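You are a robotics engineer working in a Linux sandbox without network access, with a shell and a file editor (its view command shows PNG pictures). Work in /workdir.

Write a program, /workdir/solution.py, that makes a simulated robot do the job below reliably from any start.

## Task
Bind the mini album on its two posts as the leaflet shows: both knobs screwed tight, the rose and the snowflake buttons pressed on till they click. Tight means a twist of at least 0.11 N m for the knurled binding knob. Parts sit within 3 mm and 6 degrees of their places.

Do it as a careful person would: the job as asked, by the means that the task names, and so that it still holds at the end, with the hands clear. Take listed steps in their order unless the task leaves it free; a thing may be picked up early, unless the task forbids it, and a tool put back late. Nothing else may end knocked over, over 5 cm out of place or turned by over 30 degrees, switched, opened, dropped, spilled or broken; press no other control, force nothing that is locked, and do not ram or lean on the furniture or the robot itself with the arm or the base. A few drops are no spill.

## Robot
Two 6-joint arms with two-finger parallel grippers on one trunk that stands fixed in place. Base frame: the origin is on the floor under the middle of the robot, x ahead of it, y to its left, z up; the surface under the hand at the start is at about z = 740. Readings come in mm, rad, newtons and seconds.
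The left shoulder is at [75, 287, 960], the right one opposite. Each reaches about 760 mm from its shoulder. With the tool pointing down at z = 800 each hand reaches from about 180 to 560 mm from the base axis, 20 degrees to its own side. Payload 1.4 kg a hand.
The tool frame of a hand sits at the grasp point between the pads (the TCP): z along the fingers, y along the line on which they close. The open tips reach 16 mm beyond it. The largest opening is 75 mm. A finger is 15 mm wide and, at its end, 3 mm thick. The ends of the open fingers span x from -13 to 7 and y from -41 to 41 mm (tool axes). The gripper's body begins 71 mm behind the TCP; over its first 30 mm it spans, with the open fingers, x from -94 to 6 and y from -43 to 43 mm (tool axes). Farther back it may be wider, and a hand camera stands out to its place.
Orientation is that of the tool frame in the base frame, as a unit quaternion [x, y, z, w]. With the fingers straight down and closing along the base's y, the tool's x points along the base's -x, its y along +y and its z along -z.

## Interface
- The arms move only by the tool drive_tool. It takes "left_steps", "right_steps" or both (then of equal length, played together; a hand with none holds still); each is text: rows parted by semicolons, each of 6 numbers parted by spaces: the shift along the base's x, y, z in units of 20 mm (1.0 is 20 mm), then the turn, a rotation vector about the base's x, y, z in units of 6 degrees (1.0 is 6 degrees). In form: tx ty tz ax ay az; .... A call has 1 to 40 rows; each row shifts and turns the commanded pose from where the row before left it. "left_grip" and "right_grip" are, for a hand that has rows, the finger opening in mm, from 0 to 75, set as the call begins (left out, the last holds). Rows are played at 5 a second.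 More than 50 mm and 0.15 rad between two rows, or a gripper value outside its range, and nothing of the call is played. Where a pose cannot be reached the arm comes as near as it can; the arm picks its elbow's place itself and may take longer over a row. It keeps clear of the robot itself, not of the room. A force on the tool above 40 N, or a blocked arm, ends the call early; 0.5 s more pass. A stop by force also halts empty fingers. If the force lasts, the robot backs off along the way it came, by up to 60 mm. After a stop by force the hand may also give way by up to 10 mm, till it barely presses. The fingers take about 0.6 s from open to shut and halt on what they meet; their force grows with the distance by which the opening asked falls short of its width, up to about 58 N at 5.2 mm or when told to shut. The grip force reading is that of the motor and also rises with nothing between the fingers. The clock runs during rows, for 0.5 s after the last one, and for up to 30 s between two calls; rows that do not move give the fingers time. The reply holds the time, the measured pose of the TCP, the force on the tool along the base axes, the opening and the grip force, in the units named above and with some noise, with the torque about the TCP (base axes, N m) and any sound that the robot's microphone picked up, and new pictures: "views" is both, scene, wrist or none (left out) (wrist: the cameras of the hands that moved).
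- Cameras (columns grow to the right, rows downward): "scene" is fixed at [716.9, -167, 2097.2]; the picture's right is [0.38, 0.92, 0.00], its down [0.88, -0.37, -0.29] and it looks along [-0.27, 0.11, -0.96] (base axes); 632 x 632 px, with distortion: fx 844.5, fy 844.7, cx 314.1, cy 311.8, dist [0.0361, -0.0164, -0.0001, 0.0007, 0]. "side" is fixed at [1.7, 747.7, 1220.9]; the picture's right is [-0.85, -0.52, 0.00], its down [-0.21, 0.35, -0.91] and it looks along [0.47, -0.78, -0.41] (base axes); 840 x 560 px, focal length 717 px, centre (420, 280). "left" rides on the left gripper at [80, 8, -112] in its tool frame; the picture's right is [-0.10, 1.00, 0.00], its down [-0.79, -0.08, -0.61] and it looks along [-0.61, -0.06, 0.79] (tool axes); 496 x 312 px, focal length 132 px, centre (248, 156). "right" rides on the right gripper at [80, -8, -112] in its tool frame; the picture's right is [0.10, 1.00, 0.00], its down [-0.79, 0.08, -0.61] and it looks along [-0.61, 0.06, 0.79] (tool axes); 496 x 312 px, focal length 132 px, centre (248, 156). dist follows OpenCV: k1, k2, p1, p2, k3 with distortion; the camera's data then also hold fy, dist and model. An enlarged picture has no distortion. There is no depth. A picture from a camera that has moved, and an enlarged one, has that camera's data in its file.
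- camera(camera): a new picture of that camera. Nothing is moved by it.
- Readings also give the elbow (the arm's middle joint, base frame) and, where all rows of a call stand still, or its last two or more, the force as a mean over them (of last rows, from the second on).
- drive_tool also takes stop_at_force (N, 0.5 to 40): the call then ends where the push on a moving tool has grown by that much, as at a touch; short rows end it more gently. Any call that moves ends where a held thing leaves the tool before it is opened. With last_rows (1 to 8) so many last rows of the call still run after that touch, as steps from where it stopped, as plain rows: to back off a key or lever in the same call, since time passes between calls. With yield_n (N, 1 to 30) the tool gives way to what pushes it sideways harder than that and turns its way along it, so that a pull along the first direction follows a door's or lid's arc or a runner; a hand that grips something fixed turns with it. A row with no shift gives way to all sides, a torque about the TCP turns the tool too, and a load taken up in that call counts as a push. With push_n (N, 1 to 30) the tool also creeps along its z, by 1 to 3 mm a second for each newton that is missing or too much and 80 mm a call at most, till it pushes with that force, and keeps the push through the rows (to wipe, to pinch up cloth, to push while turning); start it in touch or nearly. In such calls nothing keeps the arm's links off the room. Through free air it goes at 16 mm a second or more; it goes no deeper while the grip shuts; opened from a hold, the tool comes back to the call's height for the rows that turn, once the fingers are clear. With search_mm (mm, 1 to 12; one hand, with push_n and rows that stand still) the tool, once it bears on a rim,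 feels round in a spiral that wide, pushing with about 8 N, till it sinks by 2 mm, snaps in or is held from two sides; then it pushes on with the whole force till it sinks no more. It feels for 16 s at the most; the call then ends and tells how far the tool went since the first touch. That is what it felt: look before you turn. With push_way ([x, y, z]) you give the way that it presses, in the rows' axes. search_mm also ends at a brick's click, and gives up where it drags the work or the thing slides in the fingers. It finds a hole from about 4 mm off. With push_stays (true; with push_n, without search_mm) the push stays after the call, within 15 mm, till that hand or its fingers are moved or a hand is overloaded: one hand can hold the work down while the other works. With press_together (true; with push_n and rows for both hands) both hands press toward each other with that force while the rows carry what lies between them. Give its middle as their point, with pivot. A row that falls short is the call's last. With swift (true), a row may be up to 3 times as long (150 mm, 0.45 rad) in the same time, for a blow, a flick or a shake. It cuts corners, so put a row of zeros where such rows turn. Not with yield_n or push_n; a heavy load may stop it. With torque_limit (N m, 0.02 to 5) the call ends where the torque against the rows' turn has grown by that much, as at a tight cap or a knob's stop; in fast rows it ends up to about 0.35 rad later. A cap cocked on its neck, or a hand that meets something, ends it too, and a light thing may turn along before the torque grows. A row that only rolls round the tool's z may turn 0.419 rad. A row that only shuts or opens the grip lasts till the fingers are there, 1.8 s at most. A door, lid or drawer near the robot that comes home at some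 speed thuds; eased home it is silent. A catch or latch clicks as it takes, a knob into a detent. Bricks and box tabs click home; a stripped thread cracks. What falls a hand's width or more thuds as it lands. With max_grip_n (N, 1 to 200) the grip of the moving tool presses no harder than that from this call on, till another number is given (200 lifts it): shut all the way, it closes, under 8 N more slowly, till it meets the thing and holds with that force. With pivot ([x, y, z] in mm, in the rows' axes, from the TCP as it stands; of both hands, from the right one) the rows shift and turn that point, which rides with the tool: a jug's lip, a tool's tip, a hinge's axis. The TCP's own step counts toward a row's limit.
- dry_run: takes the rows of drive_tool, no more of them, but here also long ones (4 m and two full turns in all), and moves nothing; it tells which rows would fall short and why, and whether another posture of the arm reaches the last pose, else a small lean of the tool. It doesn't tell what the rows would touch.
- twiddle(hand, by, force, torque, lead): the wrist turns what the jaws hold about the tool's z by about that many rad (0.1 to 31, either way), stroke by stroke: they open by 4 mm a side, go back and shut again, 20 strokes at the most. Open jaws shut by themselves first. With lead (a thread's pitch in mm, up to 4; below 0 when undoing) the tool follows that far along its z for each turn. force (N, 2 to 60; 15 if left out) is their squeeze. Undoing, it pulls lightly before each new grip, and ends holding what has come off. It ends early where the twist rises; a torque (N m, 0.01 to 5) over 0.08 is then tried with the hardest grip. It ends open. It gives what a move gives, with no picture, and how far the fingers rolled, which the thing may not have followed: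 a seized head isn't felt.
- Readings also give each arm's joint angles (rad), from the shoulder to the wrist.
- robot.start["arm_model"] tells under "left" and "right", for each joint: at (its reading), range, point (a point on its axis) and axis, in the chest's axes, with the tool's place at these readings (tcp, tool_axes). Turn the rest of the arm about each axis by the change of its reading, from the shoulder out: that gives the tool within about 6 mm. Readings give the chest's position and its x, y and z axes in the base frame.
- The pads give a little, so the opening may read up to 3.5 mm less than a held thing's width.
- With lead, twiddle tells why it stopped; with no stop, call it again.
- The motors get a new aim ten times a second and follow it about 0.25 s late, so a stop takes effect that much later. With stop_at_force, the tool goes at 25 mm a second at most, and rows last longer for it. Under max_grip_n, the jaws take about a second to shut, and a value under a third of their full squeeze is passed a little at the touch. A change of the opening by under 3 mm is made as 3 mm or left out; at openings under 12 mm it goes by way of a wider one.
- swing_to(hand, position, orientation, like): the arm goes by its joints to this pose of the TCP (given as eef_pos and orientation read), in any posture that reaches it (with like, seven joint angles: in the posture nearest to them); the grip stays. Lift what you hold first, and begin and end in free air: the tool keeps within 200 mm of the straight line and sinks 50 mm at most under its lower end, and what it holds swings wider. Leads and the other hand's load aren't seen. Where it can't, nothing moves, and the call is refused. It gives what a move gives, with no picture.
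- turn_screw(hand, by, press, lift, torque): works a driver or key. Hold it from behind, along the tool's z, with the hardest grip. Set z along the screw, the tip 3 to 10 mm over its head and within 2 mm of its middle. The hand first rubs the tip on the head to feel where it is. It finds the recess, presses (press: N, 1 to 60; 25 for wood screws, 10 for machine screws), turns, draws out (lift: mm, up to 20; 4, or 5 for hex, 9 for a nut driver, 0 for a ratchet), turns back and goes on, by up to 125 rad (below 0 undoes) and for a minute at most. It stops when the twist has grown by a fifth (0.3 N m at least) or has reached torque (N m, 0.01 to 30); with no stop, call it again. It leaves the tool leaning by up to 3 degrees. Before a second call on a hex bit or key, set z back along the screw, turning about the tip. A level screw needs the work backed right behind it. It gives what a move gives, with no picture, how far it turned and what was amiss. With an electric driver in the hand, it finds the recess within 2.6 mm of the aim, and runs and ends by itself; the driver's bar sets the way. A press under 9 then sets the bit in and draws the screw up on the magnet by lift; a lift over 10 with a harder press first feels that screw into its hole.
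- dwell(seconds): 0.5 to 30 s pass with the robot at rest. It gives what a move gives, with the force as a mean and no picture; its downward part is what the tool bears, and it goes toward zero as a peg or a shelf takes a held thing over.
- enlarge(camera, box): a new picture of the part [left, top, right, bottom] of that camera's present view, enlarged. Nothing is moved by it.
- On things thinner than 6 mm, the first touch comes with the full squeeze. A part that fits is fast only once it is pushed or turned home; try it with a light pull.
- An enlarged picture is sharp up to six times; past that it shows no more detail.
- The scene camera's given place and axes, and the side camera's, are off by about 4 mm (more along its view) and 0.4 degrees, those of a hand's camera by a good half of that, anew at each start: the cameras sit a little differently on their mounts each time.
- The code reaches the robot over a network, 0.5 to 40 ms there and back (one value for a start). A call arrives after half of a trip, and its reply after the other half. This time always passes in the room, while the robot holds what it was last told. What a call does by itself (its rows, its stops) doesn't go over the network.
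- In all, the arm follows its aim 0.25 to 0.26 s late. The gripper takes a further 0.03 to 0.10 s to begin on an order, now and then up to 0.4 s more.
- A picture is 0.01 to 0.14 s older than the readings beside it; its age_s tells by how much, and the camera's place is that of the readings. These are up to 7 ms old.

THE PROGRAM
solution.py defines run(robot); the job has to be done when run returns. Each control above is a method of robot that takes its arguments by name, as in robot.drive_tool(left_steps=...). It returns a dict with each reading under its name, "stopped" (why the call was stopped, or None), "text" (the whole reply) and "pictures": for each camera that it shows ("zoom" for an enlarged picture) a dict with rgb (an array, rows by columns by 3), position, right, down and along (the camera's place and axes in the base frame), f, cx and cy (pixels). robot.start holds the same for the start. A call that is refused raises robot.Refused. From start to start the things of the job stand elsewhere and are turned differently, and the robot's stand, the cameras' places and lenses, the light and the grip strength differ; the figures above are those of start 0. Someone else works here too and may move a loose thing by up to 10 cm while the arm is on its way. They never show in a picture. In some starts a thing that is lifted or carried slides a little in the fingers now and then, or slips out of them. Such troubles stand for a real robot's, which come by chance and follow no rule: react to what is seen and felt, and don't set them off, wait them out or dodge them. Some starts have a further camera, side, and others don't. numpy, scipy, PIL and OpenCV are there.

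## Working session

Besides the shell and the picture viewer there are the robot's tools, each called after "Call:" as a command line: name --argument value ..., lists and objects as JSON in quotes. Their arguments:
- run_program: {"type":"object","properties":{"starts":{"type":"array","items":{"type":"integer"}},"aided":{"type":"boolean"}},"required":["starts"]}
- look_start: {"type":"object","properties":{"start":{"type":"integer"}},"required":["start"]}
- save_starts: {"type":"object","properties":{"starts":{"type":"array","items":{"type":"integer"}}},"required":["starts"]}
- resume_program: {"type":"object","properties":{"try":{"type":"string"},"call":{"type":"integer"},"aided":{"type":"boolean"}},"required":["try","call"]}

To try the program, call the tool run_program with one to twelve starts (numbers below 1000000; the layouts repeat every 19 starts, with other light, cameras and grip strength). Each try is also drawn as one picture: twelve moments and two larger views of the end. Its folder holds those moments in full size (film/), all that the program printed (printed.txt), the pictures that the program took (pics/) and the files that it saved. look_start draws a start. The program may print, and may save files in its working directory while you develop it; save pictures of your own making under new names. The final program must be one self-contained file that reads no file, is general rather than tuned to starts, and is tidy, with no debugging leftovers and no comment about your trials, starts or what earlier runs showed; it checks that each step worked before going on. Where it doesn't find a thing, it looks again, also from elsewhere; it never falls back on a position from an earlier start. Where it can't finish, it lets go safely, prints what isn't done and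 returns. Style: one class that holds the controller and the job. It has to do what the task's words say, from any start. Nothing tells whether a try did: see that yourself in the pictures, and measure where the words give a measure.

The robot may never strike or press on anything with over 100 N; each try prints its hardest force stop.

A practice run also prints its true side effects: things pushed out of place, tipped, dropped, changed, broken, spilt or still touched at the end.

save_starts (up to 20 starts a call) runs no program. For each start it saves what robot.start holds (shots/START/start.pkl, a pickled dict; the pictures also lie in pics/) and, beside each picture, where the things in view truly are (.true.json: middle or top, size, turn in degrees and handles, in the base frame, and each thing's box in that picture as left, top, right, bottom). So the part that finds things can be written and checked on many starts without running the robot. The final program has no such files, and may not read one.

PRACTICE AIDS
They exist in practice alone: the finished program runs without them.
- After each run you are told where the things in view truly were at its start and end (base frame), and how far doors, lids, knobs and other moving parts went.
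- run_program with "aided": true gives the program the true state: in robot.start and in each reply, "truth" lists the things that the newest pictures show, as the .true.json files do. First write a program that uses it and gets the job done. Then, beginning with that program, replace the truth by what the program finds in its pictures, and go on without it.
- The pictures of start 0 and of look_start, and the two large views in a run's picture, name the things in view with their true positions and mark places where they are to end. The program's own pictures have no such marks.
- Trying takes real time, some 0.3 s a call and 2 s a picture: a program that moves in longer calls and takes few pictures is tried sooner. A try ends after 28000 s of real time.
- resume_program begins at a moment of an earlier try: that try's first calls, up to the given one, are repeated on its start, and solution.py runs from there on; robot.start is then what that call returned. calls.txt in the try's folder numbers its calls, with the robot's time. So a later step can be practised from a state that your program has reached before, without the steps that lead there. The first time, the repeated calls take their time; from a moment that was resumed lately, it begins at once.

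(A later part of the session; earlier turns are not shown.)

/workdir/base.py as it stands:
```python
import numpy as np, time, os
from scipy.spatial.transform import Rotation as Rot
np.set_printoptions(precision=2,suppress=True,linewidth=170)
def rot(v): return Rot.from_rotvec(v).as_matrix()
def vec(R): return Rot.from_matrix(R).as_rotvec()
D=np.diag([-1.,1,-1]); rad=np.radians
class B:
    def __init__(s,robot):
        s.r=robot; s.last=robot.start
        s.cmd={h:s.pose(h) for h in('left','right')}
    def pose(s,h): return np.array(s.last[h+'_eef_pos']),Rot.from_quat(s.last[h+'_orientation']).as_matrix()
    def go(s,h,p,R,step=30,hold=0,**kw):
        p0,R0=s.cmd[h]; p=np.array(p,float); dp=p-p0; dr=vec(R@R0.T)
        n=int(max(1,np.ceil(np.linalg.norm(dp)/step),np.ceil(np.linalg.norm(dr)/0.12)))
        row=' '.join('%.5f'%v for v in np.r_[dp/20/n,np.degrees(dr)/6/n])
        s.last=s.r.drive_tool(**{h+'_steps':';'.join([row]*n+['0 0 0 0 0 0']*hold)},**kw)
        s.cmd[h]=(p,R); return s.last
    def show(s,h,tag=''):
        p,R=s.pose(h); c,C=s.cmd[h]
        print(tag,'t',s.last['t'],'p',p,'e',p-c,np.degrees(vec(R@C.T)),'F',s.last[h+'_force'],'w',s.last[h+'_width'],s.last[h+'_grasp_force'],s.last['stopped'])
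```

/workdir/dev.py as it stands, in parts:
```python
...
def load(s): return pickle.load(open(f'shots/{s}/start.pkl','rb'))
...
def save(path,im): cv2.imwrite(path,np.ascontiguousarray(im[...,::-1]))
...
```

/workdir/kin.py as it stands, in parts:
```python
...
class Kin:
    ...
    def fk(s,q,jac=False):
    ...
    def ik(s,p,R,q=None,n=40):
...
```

View /workdir/tmp/a.png

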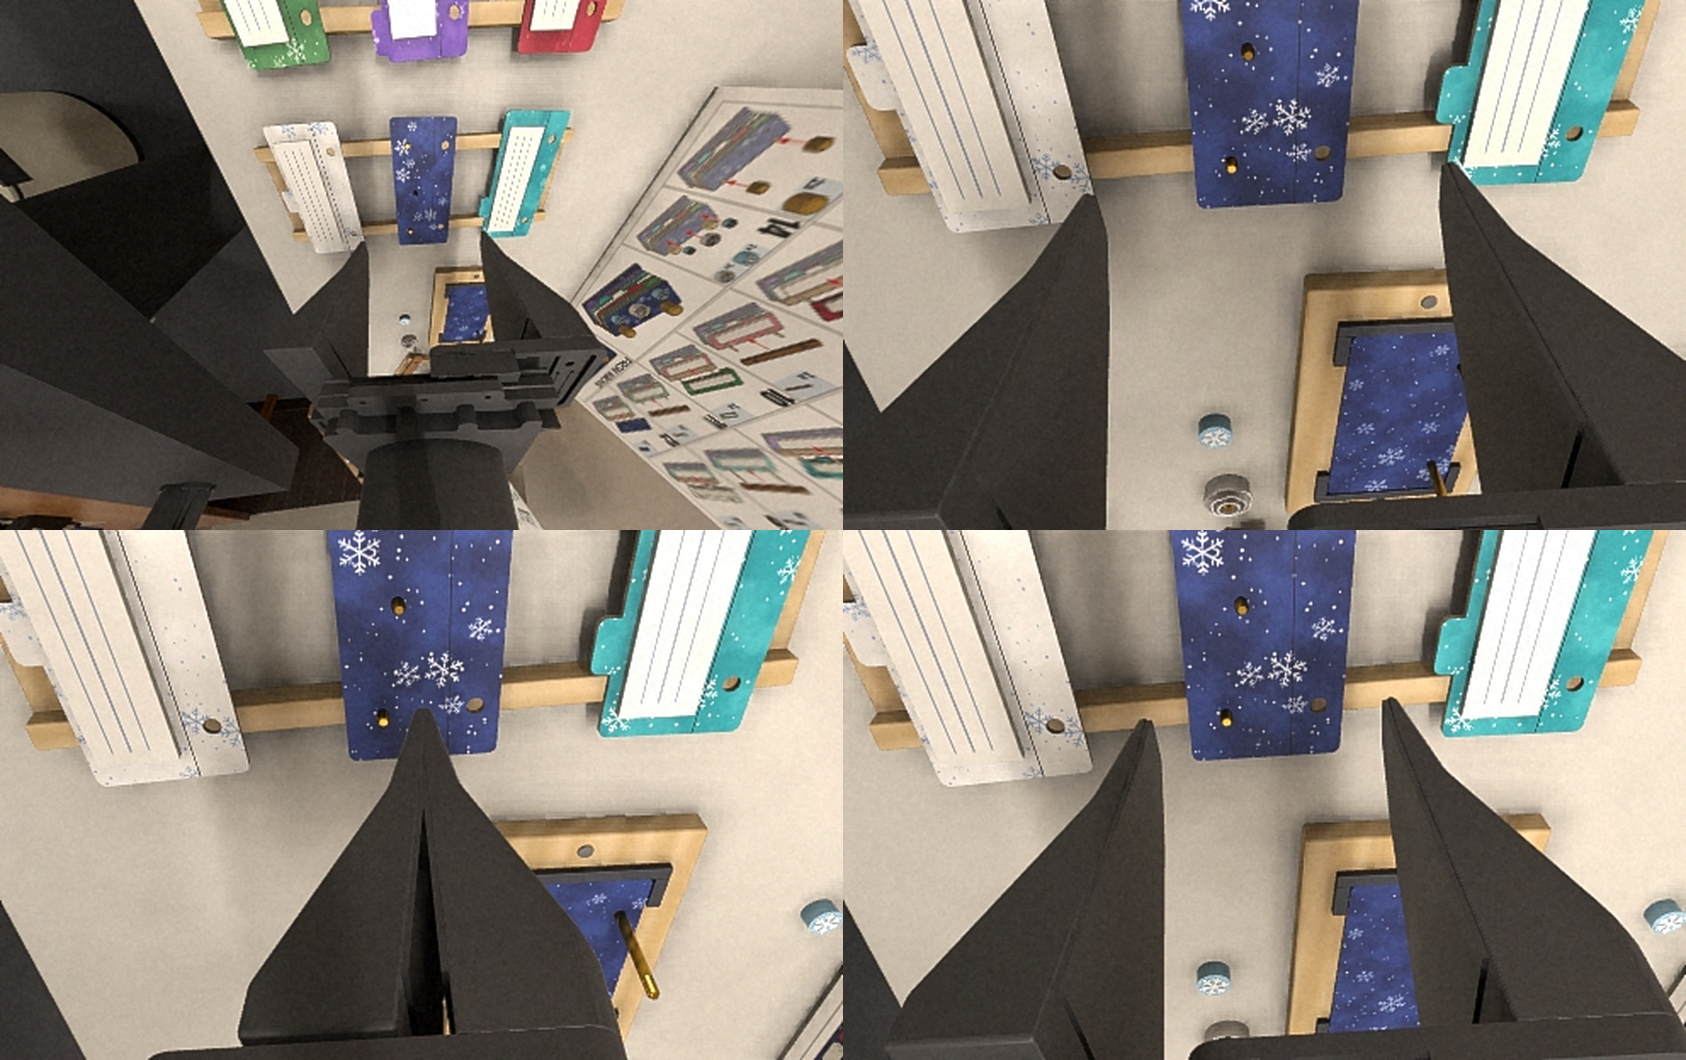

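View /workdir/tmp/b.png

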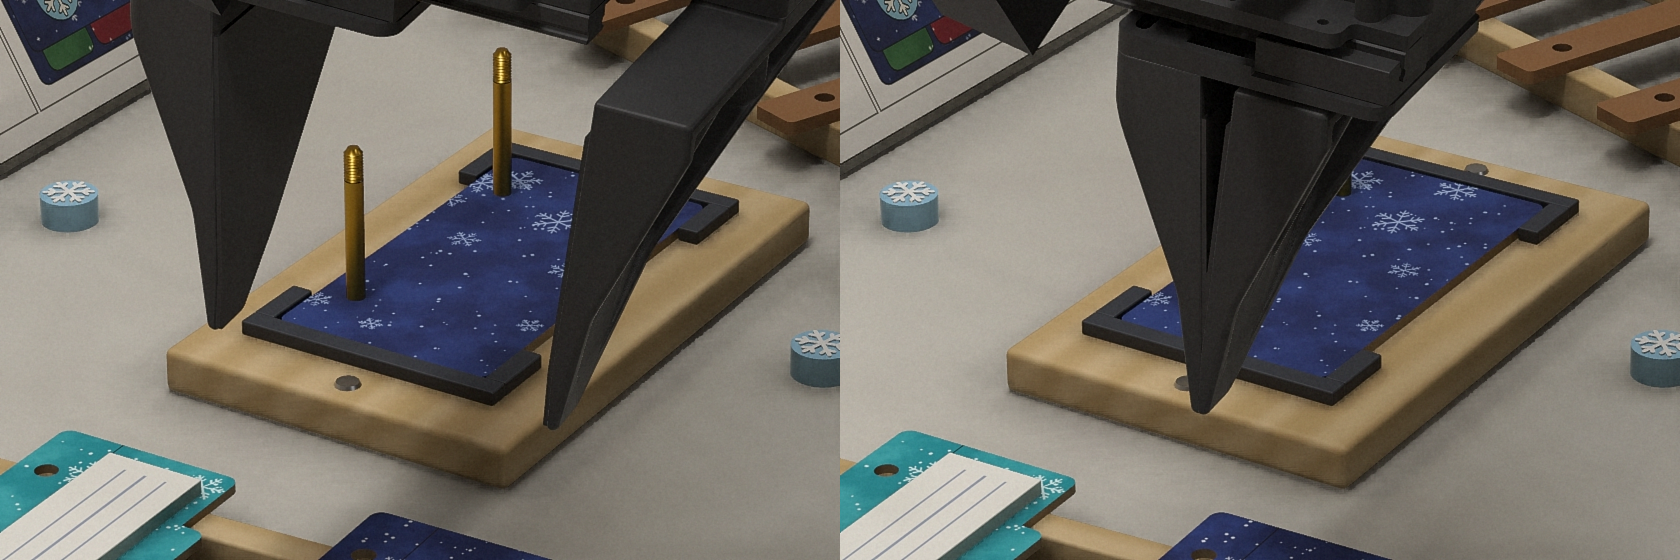

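```bash
cd /workdir
cat > solution.py <<'EOF'
import sys; sys.path.insert(0,'/workdir')
from base import *
from kin import Kin
import pickle
def box(p,P,zoom):
    d=np.array(P)-p['position']; z=d@p['along']
    u=p['cx']+p['f']*(d@p['right'])/z; v=p['cy']+p['f']*(d@p['down'])/z
    H,W=p['rgb'].shape[:2]; w,h=W/zoom/2,H/zoom/2
    u=np.clip(u,w,W-w); v=np.clip(v,h,H-h)
    return [float(u-w),float(v-h),float(u+w),float(v+h)]
def run(robot):
    b=B(robot); st=robot.start; log=[]
    K={h:Kin(st['arm_model'][h],np.array([0,0,960.])) for h in('left','right')}
    for h in K: b.cmd[h]=(K[h].p0,K[h].R0)
    def rec(h,tag,pic=None):
        log.append(dict(h=h,tag=tag,cmd=b.cmd[h],r={k:v for k,v in b.last.items() if k not in('pictures','text')},pic=pic))
    def shot(h,tag,P=(490,-50,765),zoom=2.2):
        w=b.last['pictures'][h]
        z=robot.enlarge(camera=h,box=box(w,P,zoom))['pictures']['zoom']
        rec(h,tag,z)
    b.go('right',[280,-430,960],D)
    rng=np.random.default_rng(0)
    for h,sg in(('left',1),('right',-1)):
        G=lambda al,be,ya=0: rot([0,0,rad(ya)])@rot([0,-rad(be),0])@rot([-rad(al)*sg,0,0])@rot([0,0,-sg*np.pi/2])@D
        b.go(h,[420,sg*100,900],G(10,0))
        # varied poses
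        for (x,y,z,al,be,ya) in [(400,0,900,0,0,0),(430,-50+sg*60,850,10,0,0),(470,-50+sg*20,840,20,5,0),(490,-50,825,25,5,0),(440,-50+sg*30,830,15,15,0),(380,-50+sg*20,850,0,15,-15*sg),(420,-50+sg*90,880,-10,5,15*sg),(350,-50+sg*50,860,20,25,0),(470,-50+sg*120,830,10,0,0),(400,-50,880,25,-8,20*sg)]:
            b.go(h,[x,y,z],G(al,be,ya),hold=3,views='wrist'); shot(h,'pose')
        p=np.array([470,-50+sg*20,835.]); R=G(20,5)
        b.go(h,p,R,hold=3,views='wrist'); shot(h,'base')
        q0,e=K[h].ik(p,R,np.array(b.last[h+'_joint angles'])[[0,1,3,4,5,6]])
        s=np.array([1,-1,1,1,1,1.])
        for i,a in enumerate([.01,.02,.03,.04,.03,.02,.015,.01,.005,0,-.01,-.02,-.03,-.02,-.01,-.005,0,.005,.01,.02]):
            b.go(h,*K[h].fk(q0+a*s+np.array([0,-.02,0,0,0,0])),hold=1,views='wrist' if i%2 else 'none')
            if i%2: shot(h,'tri')
            else: rec(h,'tri')
        if h=='left':
            b.go(h,[400,150,900],rot([0,0,rad(31)])@D,hold=3,left_grip=0)
            rec(h,'finger',robot.enlarge(camera='side',box=box(st['pictures']['side'],[400,150,920],5))['pictures']['zoom'])
            b.go(h,[400,150,900],rot([0,0,rad(-59)])@D,hold=3,left_grip=20)
            rec(h,'finger',robot.enlarge(camera='side',box=box(st['pictures']['side'],[400,150,920],5))['pictures']['zoom'])
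            b.go(h,[280,430,960],D,left_grip=75)
    pickle.dump(log,open('log.pkl','wb'))
EOF
```

```text
(no output)
```

Call:
run_program --starts '[0]'

```text
start 0: the program ran to its end; ended at 104 s after 112 calls; force stops 0; side effects: none; picture: runs/004_start0/film.png
truly, at the start (base frame, mm): purple album page middle [407.0, 263.0, 755.0], turned -84.0 degrees; spacer strip middle [403.0, -206.0, 754.0], turned -110.0 degrees; teal album page middle [500.0, 128.0, 755.0], turned -89.0 degrees; spacer strip middle [446.0, -223.0, 754.0], turned -113.0 degrees; white album page middle [328.0, 116.0, 755.0], turned -85.0 degrees; spacer strip middle [489.0, -240.0, 754.0], turned -111.0 degrees; red album page middle [493.0, 270.0, 755.0], turned -87.0 degrees; spacer strip middle [532.0, -256.0, 754.0], turned -109.0 degrees; green album page middle [322.0, 256.0, 755.0], turned -83.0 degrees; spacer strip middle [574.0, -273.0, 754.0], turned -112.0 degrees; album front cover middle [417.0, 122.0, 756.0], turned -88.0 degrees; knurled binding knob middle [327.0, -149.0, 747.0], turned -83.0 degrees; knurled binding knob middle [343.0, -311.0, 747.0], turned -51.0 degrees; paper rose middle [405.0, -123.0, 747.0], turned -93.0 degrees; snowflake button middle [616.0, -42.0, 744.0], turned -57.0 degrees; snowflake button middle [399.0, -69.0, 744.0], turned -17.0 degrees
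truly, at the end (base frame, mm): purple album page middle [407.0, 263.0, 755.0], turned -84.0 degrees; spacer strip middle [403.0, -206.0, 754.0], turned -110.0 degrees; teal album page middle [500.0, 128.0, 755.0], turned -89.0 degrees; spacer strip middle [446.0, -223.0, 754.0], turned -113.0 degrees; white album page middle [328.0, 116.0, 755.0], turned -85.0 degrees; spacer strip middle [489.0, -240.0, 754.0], turned -111.0 degrees; red album page middle [493.0, 270.0, 755.0], turned -87.0 degrees; spacer strip middle [532.0, -256.0, 754.0], turned -109.0 degrees; green album page middle [322.0, 256.0, 755.0], turned -83.0 degrees; spacer strip middle [574.0, -273.0, 754.0], turned -112.0 degrees; album front cover middle [417.0, 122.0, 756.0], turned -88.0 degrees; knurled binding knob middle [327.0, -149.0, 747.0], turned -83.0 degrees; knurled binding knob middle [343.0, -311.0, 747.0], turned -51.0 degrees; paper rose middle [405.0, -123.0, 747.0], turned -93.0 degrees; snowflake button middle [616.0, -42.0, 744.0], turned -57.0 degrees; snowflake button middle [399.0, -69.0, 744.0], turned -17.0 degrees
```

```bash
cd /workdir; python3 - <<'EOF'
from dev import *; from kin import *
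np.set_printoptions(precision=1,suppress=True,linewidth=170)
L=pickle.load(open(glob.glob('runs/004*/log.pkl')[0],'rb')); st=load(0)
K={h:Kin(st['arm_model'][h],np.array([0,0,960.])) for h in('left','right')}
for l in L:
    h=l['h']; q=np.array(l['r'][h+'_joint angles'])[[0,1,3,4,5,6]]
    qc,e=K[h].ik(*l['cmd'],q)
    if h=='left' or l['tag']=='pose': print(h[0],l['tag'],np.round(q*1000),'lag',(qc-q)*1000,'%.1f'%e,l['r'][h+'_force'])
P=[l['pic']['rgb'] for l in L if l['tag']=='pose']
save('tmp/a.png',np.vstack([np.hstack(P[i*4:i*4+4]) for i in range(5)]))
save('tmp/b.png',np.hstack([l['pic']['rgb'] for l in L if l['tag']=='finger']))
EOF
```

```text
l pose [ 787.  915.  787. 1419. 1560. -789.] lag [ 4.2 20.7 -5.9  5.6 10.8  9.2] 0.0 [-0.9, 2.4, -0.8]
l pose [ 691.  878. 1086. 1080. 1443. -867.] lag [ -2.5 -11.3   1.2  -4.   -6.6  -8. ] 0.0 [2.8, -2.8, 1.0]
l pose [ 677.  930. 1004.  920. 1363. -878.] lag [ -4.8  14.2  -5.2  -9.3 -10.5  -4.4] 0.0 [-2.1, 0.6, -0.2]
l pose [ 661. 1045.  860.  909. 1290. -881.] lag [ -5.1   2.2  17.4 -33.1 -10.   -3. ] 0.0 [-3.8, 3.3, 0.5]
l pose [ 756.  766. 1436.  607. 1548. -853.] lag [  4.9 -15.  -20.6   0.2   7.7  11. ] 0.0 [0.7, 0.8, -0.3]
l pose [ 929.  728. 1417.  808. 1724. -916.] lag [  5.3 -10.6 -18.   10.4   8.7   0.7] 0.0 [-0.1, -0.4, -0.1]
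l pose [ 740. 1056.  653. 1522. 1742. -567.] lag [-0.8  7.4 11.4 -6.9 -4.4 13.2] 0.0 [1.2, -2.2, 2.0]
l pose [ 908.  344. 2046.  251. 1677. -757.] lag [  9.7 -17.7 -13.3 -10.7   1.6  -4.4] 0.0 [-0.1, 0.6, -0.8]
l pose [  538.   867.  1148.  1023.  1428. -1023.] lag [ -0.4  15.7 -10.    7.6  -6.9  -3.6] 0.0 [-2.7, 0.7, -0.1]
l pose [ 724.  754. 1216.  855. 1262. -417.] lag [  3.8 -17.3   9.4 -10.5  -7.9   7.9] 0.0 [1.3, -0.5, 0.1]
l base [ 675.  932. 1028.  897. 1347. -876.] lag [ -2.8  16.  -16.3  -3.    5.5  -6.4] 0.0 [-2.4, 3.1, 0.1]
l tri [ 681.  929. 1023.  904. 1356. -876.] lag [  1.2 -11.2  -1.   -0.1   6.5   3.7] 0.0 [-0.5, -0.3, -1.1]
l tri [ 686.  927. 1030.  909. 1365. -867.] lag [  6.2 -19.    1.7   5.    7.5   4.6] 0.0 [1.0, -0.5, -1.2]
l tri [ 695.  915. 1042.  916. 1374. -862.] lag [  7.2 -17.   -0.3   8.    8.5   9.6] 0.0 [0.8, -0.6, -0.5]
l tri [ 703.  906. 1049.  932. 1384. -850.] lag [  9.2 -18.    2.7   2.    8.5   7.6] 0.0 [0.8, 0.7, 0.5]
l tri [ 700.  908. 1040.  935. 1381. -850.] lag [  2.2 -10.1   1.7 -10.9   1.5  -2.3] 0.0 [-1.0, 1.1, -0.5]
l tri [ 696.  909. 1025.  932. 1379. -860.] lag [ -3.8  -1.    6.6 -17.9  -6.5  -2.4] 0.0 [-0.5, 0.1, -0.1]
l tri [ 689.  909. 1026.  913. 1374. -862.] lag [-1.8  4.   0.7 -4.1 -6.5 -5.4] 0.0 [0.9, -0.5, 0.4]
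l tri [ 688.  913. 1018.  916. 1374. -866.] lag [ -5.8   4.9   3.8 -12.1 -11.5  -6.4] 0.0 [-2.2, 0.6, 0.0]
l tri [ 682.  915. 1014.  901. 1367. -874.] lag [-4.8  7.8  2.9 -2.2 -9.5 -3.3] 0.0 [-0.3, 0.1, 0.8]
l tri [ 679.  920. 1009.  904. 1367. -876.] lag [ -6.8   7.8   3.  -10.2 -14.5  -6.4] 0.0 [-2.8, 2.5, 0.5]
l tri [ 667.  930.  995.  902. 1351. -888.] lag [ -4.8   7.8   7.  -18.1  -8.5  -4.4] 0.0 [-4.1, 3.3, -0.3]
l tri [ 654.  941.  984.  894. 1337. -902.] lag [ -1.8   6.9   7.9 -20.1  -4.5  -0.4] 0.0 [-3.0, 1.6, -0.3]
l tri [ 646.  951.  972.  887. 1328. -911.] lag [ -3.8   6.8   9.9 -23.1  -5.5  -1.4] 0.0 [-3.1, 1.9, 0.5]
l tri [ 649.  946.  991.  874. 1328. -911.] lag [ 3.2  2.   0.7 -0.1  4.5  8.6] 0.0 [1.3, -1.2, -0.7]
l tri [ 656.  946.  995.  881. 1339. -901.] lag [ 6.2 -8.   6.8  2.9  3.5  8.6] 0.0 [1.0, 0.5, 0.4]
l tri [ 660.  946.  995.  890. 1340. -901.] lag [  7.2 -13.1  11.9  -1.2   7.5  13.6] 0.0 [1.4, 1.8, -1.0]
l tri [ 667.  944. 1000.  894. 1344. -888.] lag [  5.2 -16.1  12.   -0.2   8.5   5.6] 0.0 [2.3, -0.9, -0.8]
l tri [ 672.  941. 1011.  892. 1349. -888.] lag [  5.2 -18.    5.7   7.    8.5  10.6] 0.0 [4.0, -2.6, 0.2]
l tri [ 677.  937. 1018.  895. 1356. -878.] lag [  5.2 -19.    3.7   9.    6.5   5.6] 0.0 [2.8, -1.8, -0.6]
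l tri [ 688.  923. 1031.  909. 1363. -874.] lag [  4.2 -15.    0.7   5.    9.5  11.6] 0.0 [4.2, -2.0, -0.1]
l finger [ 330.  536. 1477. 1129. 1569.  859.] lag [ -4.6 -16.3   9.2   6.6   1.8   7.2] 0.0 [3.1, -0.8, 0.1]
l finger [ 469.  576. 1412. 1166. 1569. -553.] lag [  8.5 -17.6  14.3  -9.2   1.8   0.6] 0.0 [1.5, -0.5, 0.1]
r pose [ 787.  923.  787. 1421. 1560. -785.] lag [ 4.3 12.7 -5.5  3.3 10.8  5.3] 0.0 [-2.9, -3.0, -1.0]
r pose [  511.   658.  1471.   948.  1428. -1052.] lag [ -6.2 -23.7  18.3 -15.1  -9.9  -7.6] 0.0 [2.8, 1.0, -0.1]
r pose [  504.   698.  1419.   780.  1312. -1049.] lag [ -6.7  10.   -0.8 -10.7  -5.9  -7.1] 0.0 [-1.9, -0.6, -0.5]
r pose [  492.   785.  1346.   730.  1234. -1049.] lag [ -5.6  14.7 -14.2  -7.9  -6.6  -4.6] 0.0 [-2.7, -1.4, -0.1]
r pose [  576.   552.  1775.   473.  1485. -1016.] lag [  3.3 -19.2   8.2  -7.2   5.9   4.2] 0.0 [2.7, 1.4, 0.5]
r pose [  770.   449.  1850.   613.  1686. -1066.] lag [ 4.6 -7.3 -2.7 10.3 12.  -6.8] 0.0 [1.1, 1.5, -0.1]
r pose [ 571.  689. 1328. 1187. 1747. -733.] lag [ -3.   20.1 -22.3  11.1   5.3   6. ] 0.0 [-1.4, -1.3, -0.7]
r pose [ 698.   86. 2339.  176. 1569. -934.] lag [  5.2  -9.9   8.3  -9.5  -2.4 -10.7] 0.0 [1.7, 1.5, 0.2]
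r pose [  344.   702.  1449.   925.  1415. -1218.] lag [-5.3 11.  -9.5  5.5 -8.8 -9.3] 0.0 [-2.0, -0.2, -1.2]
r pose [ 541.  520. 1585.  777. 1211. -600.] lag [  4.3  -7.3  -0.8  -4.6 -11.8   5.8] 0.0 [3.2, 1.4, 0.4]
```

```bash
cd /workdir; python3 - <<'EOF'
from dev import *; from kin import *
np.set_printoptions(precision=2,suppress=True,linewidth=170)
L=pickle.load(open(glob.glob('runs/004*/log.pkl')[0],'rb')); st=load(0)
K={h:Kin(st['arm_model'][h],np.array([0,0,960.])) for h in('left','right')}
A=[];T=[]
for l in L:
    h=l['h']; q=np.array(l['r'][h+'_joint angles'])[[0,1,3,4,5,6]]
    qc,e=K[h].ik(*l['cmd'],q)
    p,R,J,_=K[h].fk(q,True)
    qr,e=K[h].ik(np.array(l['r'][h+'_eef_pos']),Rot.from_quat(l['r'][h+'_orientation']).as_matrix(),q)
    tau=J[:3].T@np.array(l['r'][h+'_force'])/1000+J[3:].T@np.array(l['r'][h+'_moment'])
    if h=='right' and l['tag']=='tri': print((qc-q)*1000,(qr-q)*1000,tau, np.array(l['r'][h+'_eef_pos'])-l['cmd'][0])
    A.append(qc-q);T.append(tau)
A=np.array(A);T=np.array(T)
for j in range(6): print(j,np.polyfit(A[:,j],T[:,j],1),np.corrcoef(A[:,j],T[:,j])[0,1])
EOF
```

```text
[  1.32 -15.49  -7.14   9.15   2.17  -2.08] [ 0.03  0.29 -0.51  1.33 -0.35  0.42] [ 0.28  0.26 -0.05 -0.17 -0.11 -0.04] [-1.88 -1.17 -8.58]
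[  7.32 -14.49  -1.14  16.15  10.17   5.92] [-0.51  1.49 -1.14  1.41 -0.45  0.63] [ 0.13  0.11 -0.7  -0.74 -0.04 -0.14] [ 2.63 -0.73 -6.46]
[  3.32 -16.49   0.86   6.15   4.17   6.92] [-1.19 -0.61  2.11 -2.11 -1.97 -0.42] [-0.46 -0.28 -1.03 -0.82  0.14 -0.17] [ 0.64 -0.99 -6.97]
[  5.3  -13.68  -1.77  14.95   6.16   4.9 ] [ 0.29 -1.7   2.61 -2.55 -0.52  0.27] [-0.16 -0.14 -0.73 -0.62  0.03 -0.14] [ 2.02 -0.25 -5.8 ]
[-1.68 -3.62 -9.97  5.1  -2.79 -5.08] [ 0.23  0.84  1.54 -1.66  0.12  0.08] [-0.26  0.4   0.37  0.17  0.09  0.03] [-2.66 -0.99 -4.87]
[ -6.68   4.51 -18.14   2.15  -5.83  -5.08] [-1.05  0.98 -0.42  2.36 -0.97 -1.85] [ 0.07  0.18  0.36  0.26 -0.03  0.07] [-5.67 -1.13 -3.36]
[-5.7   7.44 -7.   -1.96 -6.81 -8.09] [-0.98 -1.77  4.43 -4.19 -1.19 -0.02] [ 0.74  0.02  0.51  0.48 -0.27  0.17] [-2.77  0.03  0.93]
[-3.7  12.43 -8.96 -4.97 -9.82 -2.1 ] [ 1.18  1.05 -0.87  0.71 -0.16  0.84] [ 0.13  0.04 -0.05 -0.02 -0.01  0.03] [-2.78 -0.77  2.52]
[ -3.7   14.38 -11.85   0.92 -11.84  -7.06] [-0.65 -0.05  0.29 -0.19 -1.46  0.26] [ 0.44  0.27  0.39  0.22 -0.1   0.1 ] [-1.89 -1.26  3.  ]
[ -3.7   10.43 -11.98  -3.95  -7.8   -5.11] [-0.1   0.85 -2.41  2.2   0.45  0.26] [ 0.39  0.31  0.78  0.57 -0.12  0.12] [-3.4  -1.41  1.28]
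[ -4.71  13.4  -10.91  -7.    -9.8   -5.12] [-0.23  0.13  1.43  0.11 -2.05 -0.44] [ 0.78  0.07  0.8   0.74 -0.24  0.2 ] [-4.23 -1.25  2.11]
[ -2.69  11.43  -9.01 -11.9   -6.79  -4.12] [ 0.28  1.32 -0.41  0.11  1.05 -0.22] [ 0.12  0.01  0.49  0.49 -0.02  0.12] [-4.16 -1.99  1.52]
[ -5.71  15.33 -15.74   1.81 -11.83 -13.06] [ 0.16  0.58 -1.06  1.49 -0.36 -0.97] [ 0.11  0.05  0.59  0.53 -0.04  0.12] [-3.5  -0.52  2.4 ]
[ 1.31  7.44 -7.04 10.09 -1.84 -3.07] [ 1.51  1.13 -1.15  1.19  1.02  0.11] [-0.3  -0.27 -0.09  0.05  0.06  0.01] [0.94 0.11 1.62]
[ 7.32 -0.49 -1.14 17.16  4.17  5.92] [-0.25 -0.06  3.22 -3.26 -1.27 -0.87] [-0.58  0.08 -0.37 -0.41  0.21 -0.11] [ 4.67 -0.75 -0.39]
[ 5.31 -5.64 -4.92 18.03  8.22  8.89] [-0.9  -0.26  2.16 -1.48 -0.55 -0.13] [-0.47  0.2  -0.43 -0.52  0.16 -0.14] [ 2.69 -0.44 -3.45]
[  5.3  -10.61  -0.9   11.02   4.16   4.91] [ 0.67 -0.33  0.84 -2.59  0.8   0.31] [-0.29 -0.06 -0.45 -0.42  0.09 -0.1 ] [ 2.3  -0.71 -4.52]
[  5.29 -15.66   4.22   8.9    9.14  11.91] [-0.55 -0.51  1.32 -1.19 -0.31  0.74] [ 0.01 -0.48 -0.91 -0.65  0.01 -0.15] [ 2.41 -0.26 -5.5 ]
[  6.32 -17.49   2.86  13.15  10.17   7.92] [-0.75 -0.65  1.02 -0.6  -1.09  0.31] [-0.25 -0.41 -0.76 -0.53  0.06 -0.1 ] [ 2.72 -0.27 -6.38]
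[  4.3  -11.64  -1.85  16.     5.18   3.9 ] [-0.1   1.5  -0.66  0.92  1.1   0.05] [-0.31 -0.69 -1.35 -0.94  0.09 -0.18] [ 2.33 -0.33 -5.56]
0 [-36.63  -0.02] -0.5328153471391913
1 [13.6   0.08] 0.4467380533901672
2 [-30.14  -0.05] -0.3751181703044338
3 [-29.99  -0.03] -0.5149963682427992
4 [5.03 0.02] 0.3661345881933638
5 [-10.19   0.01] -0.6417175082644915
```

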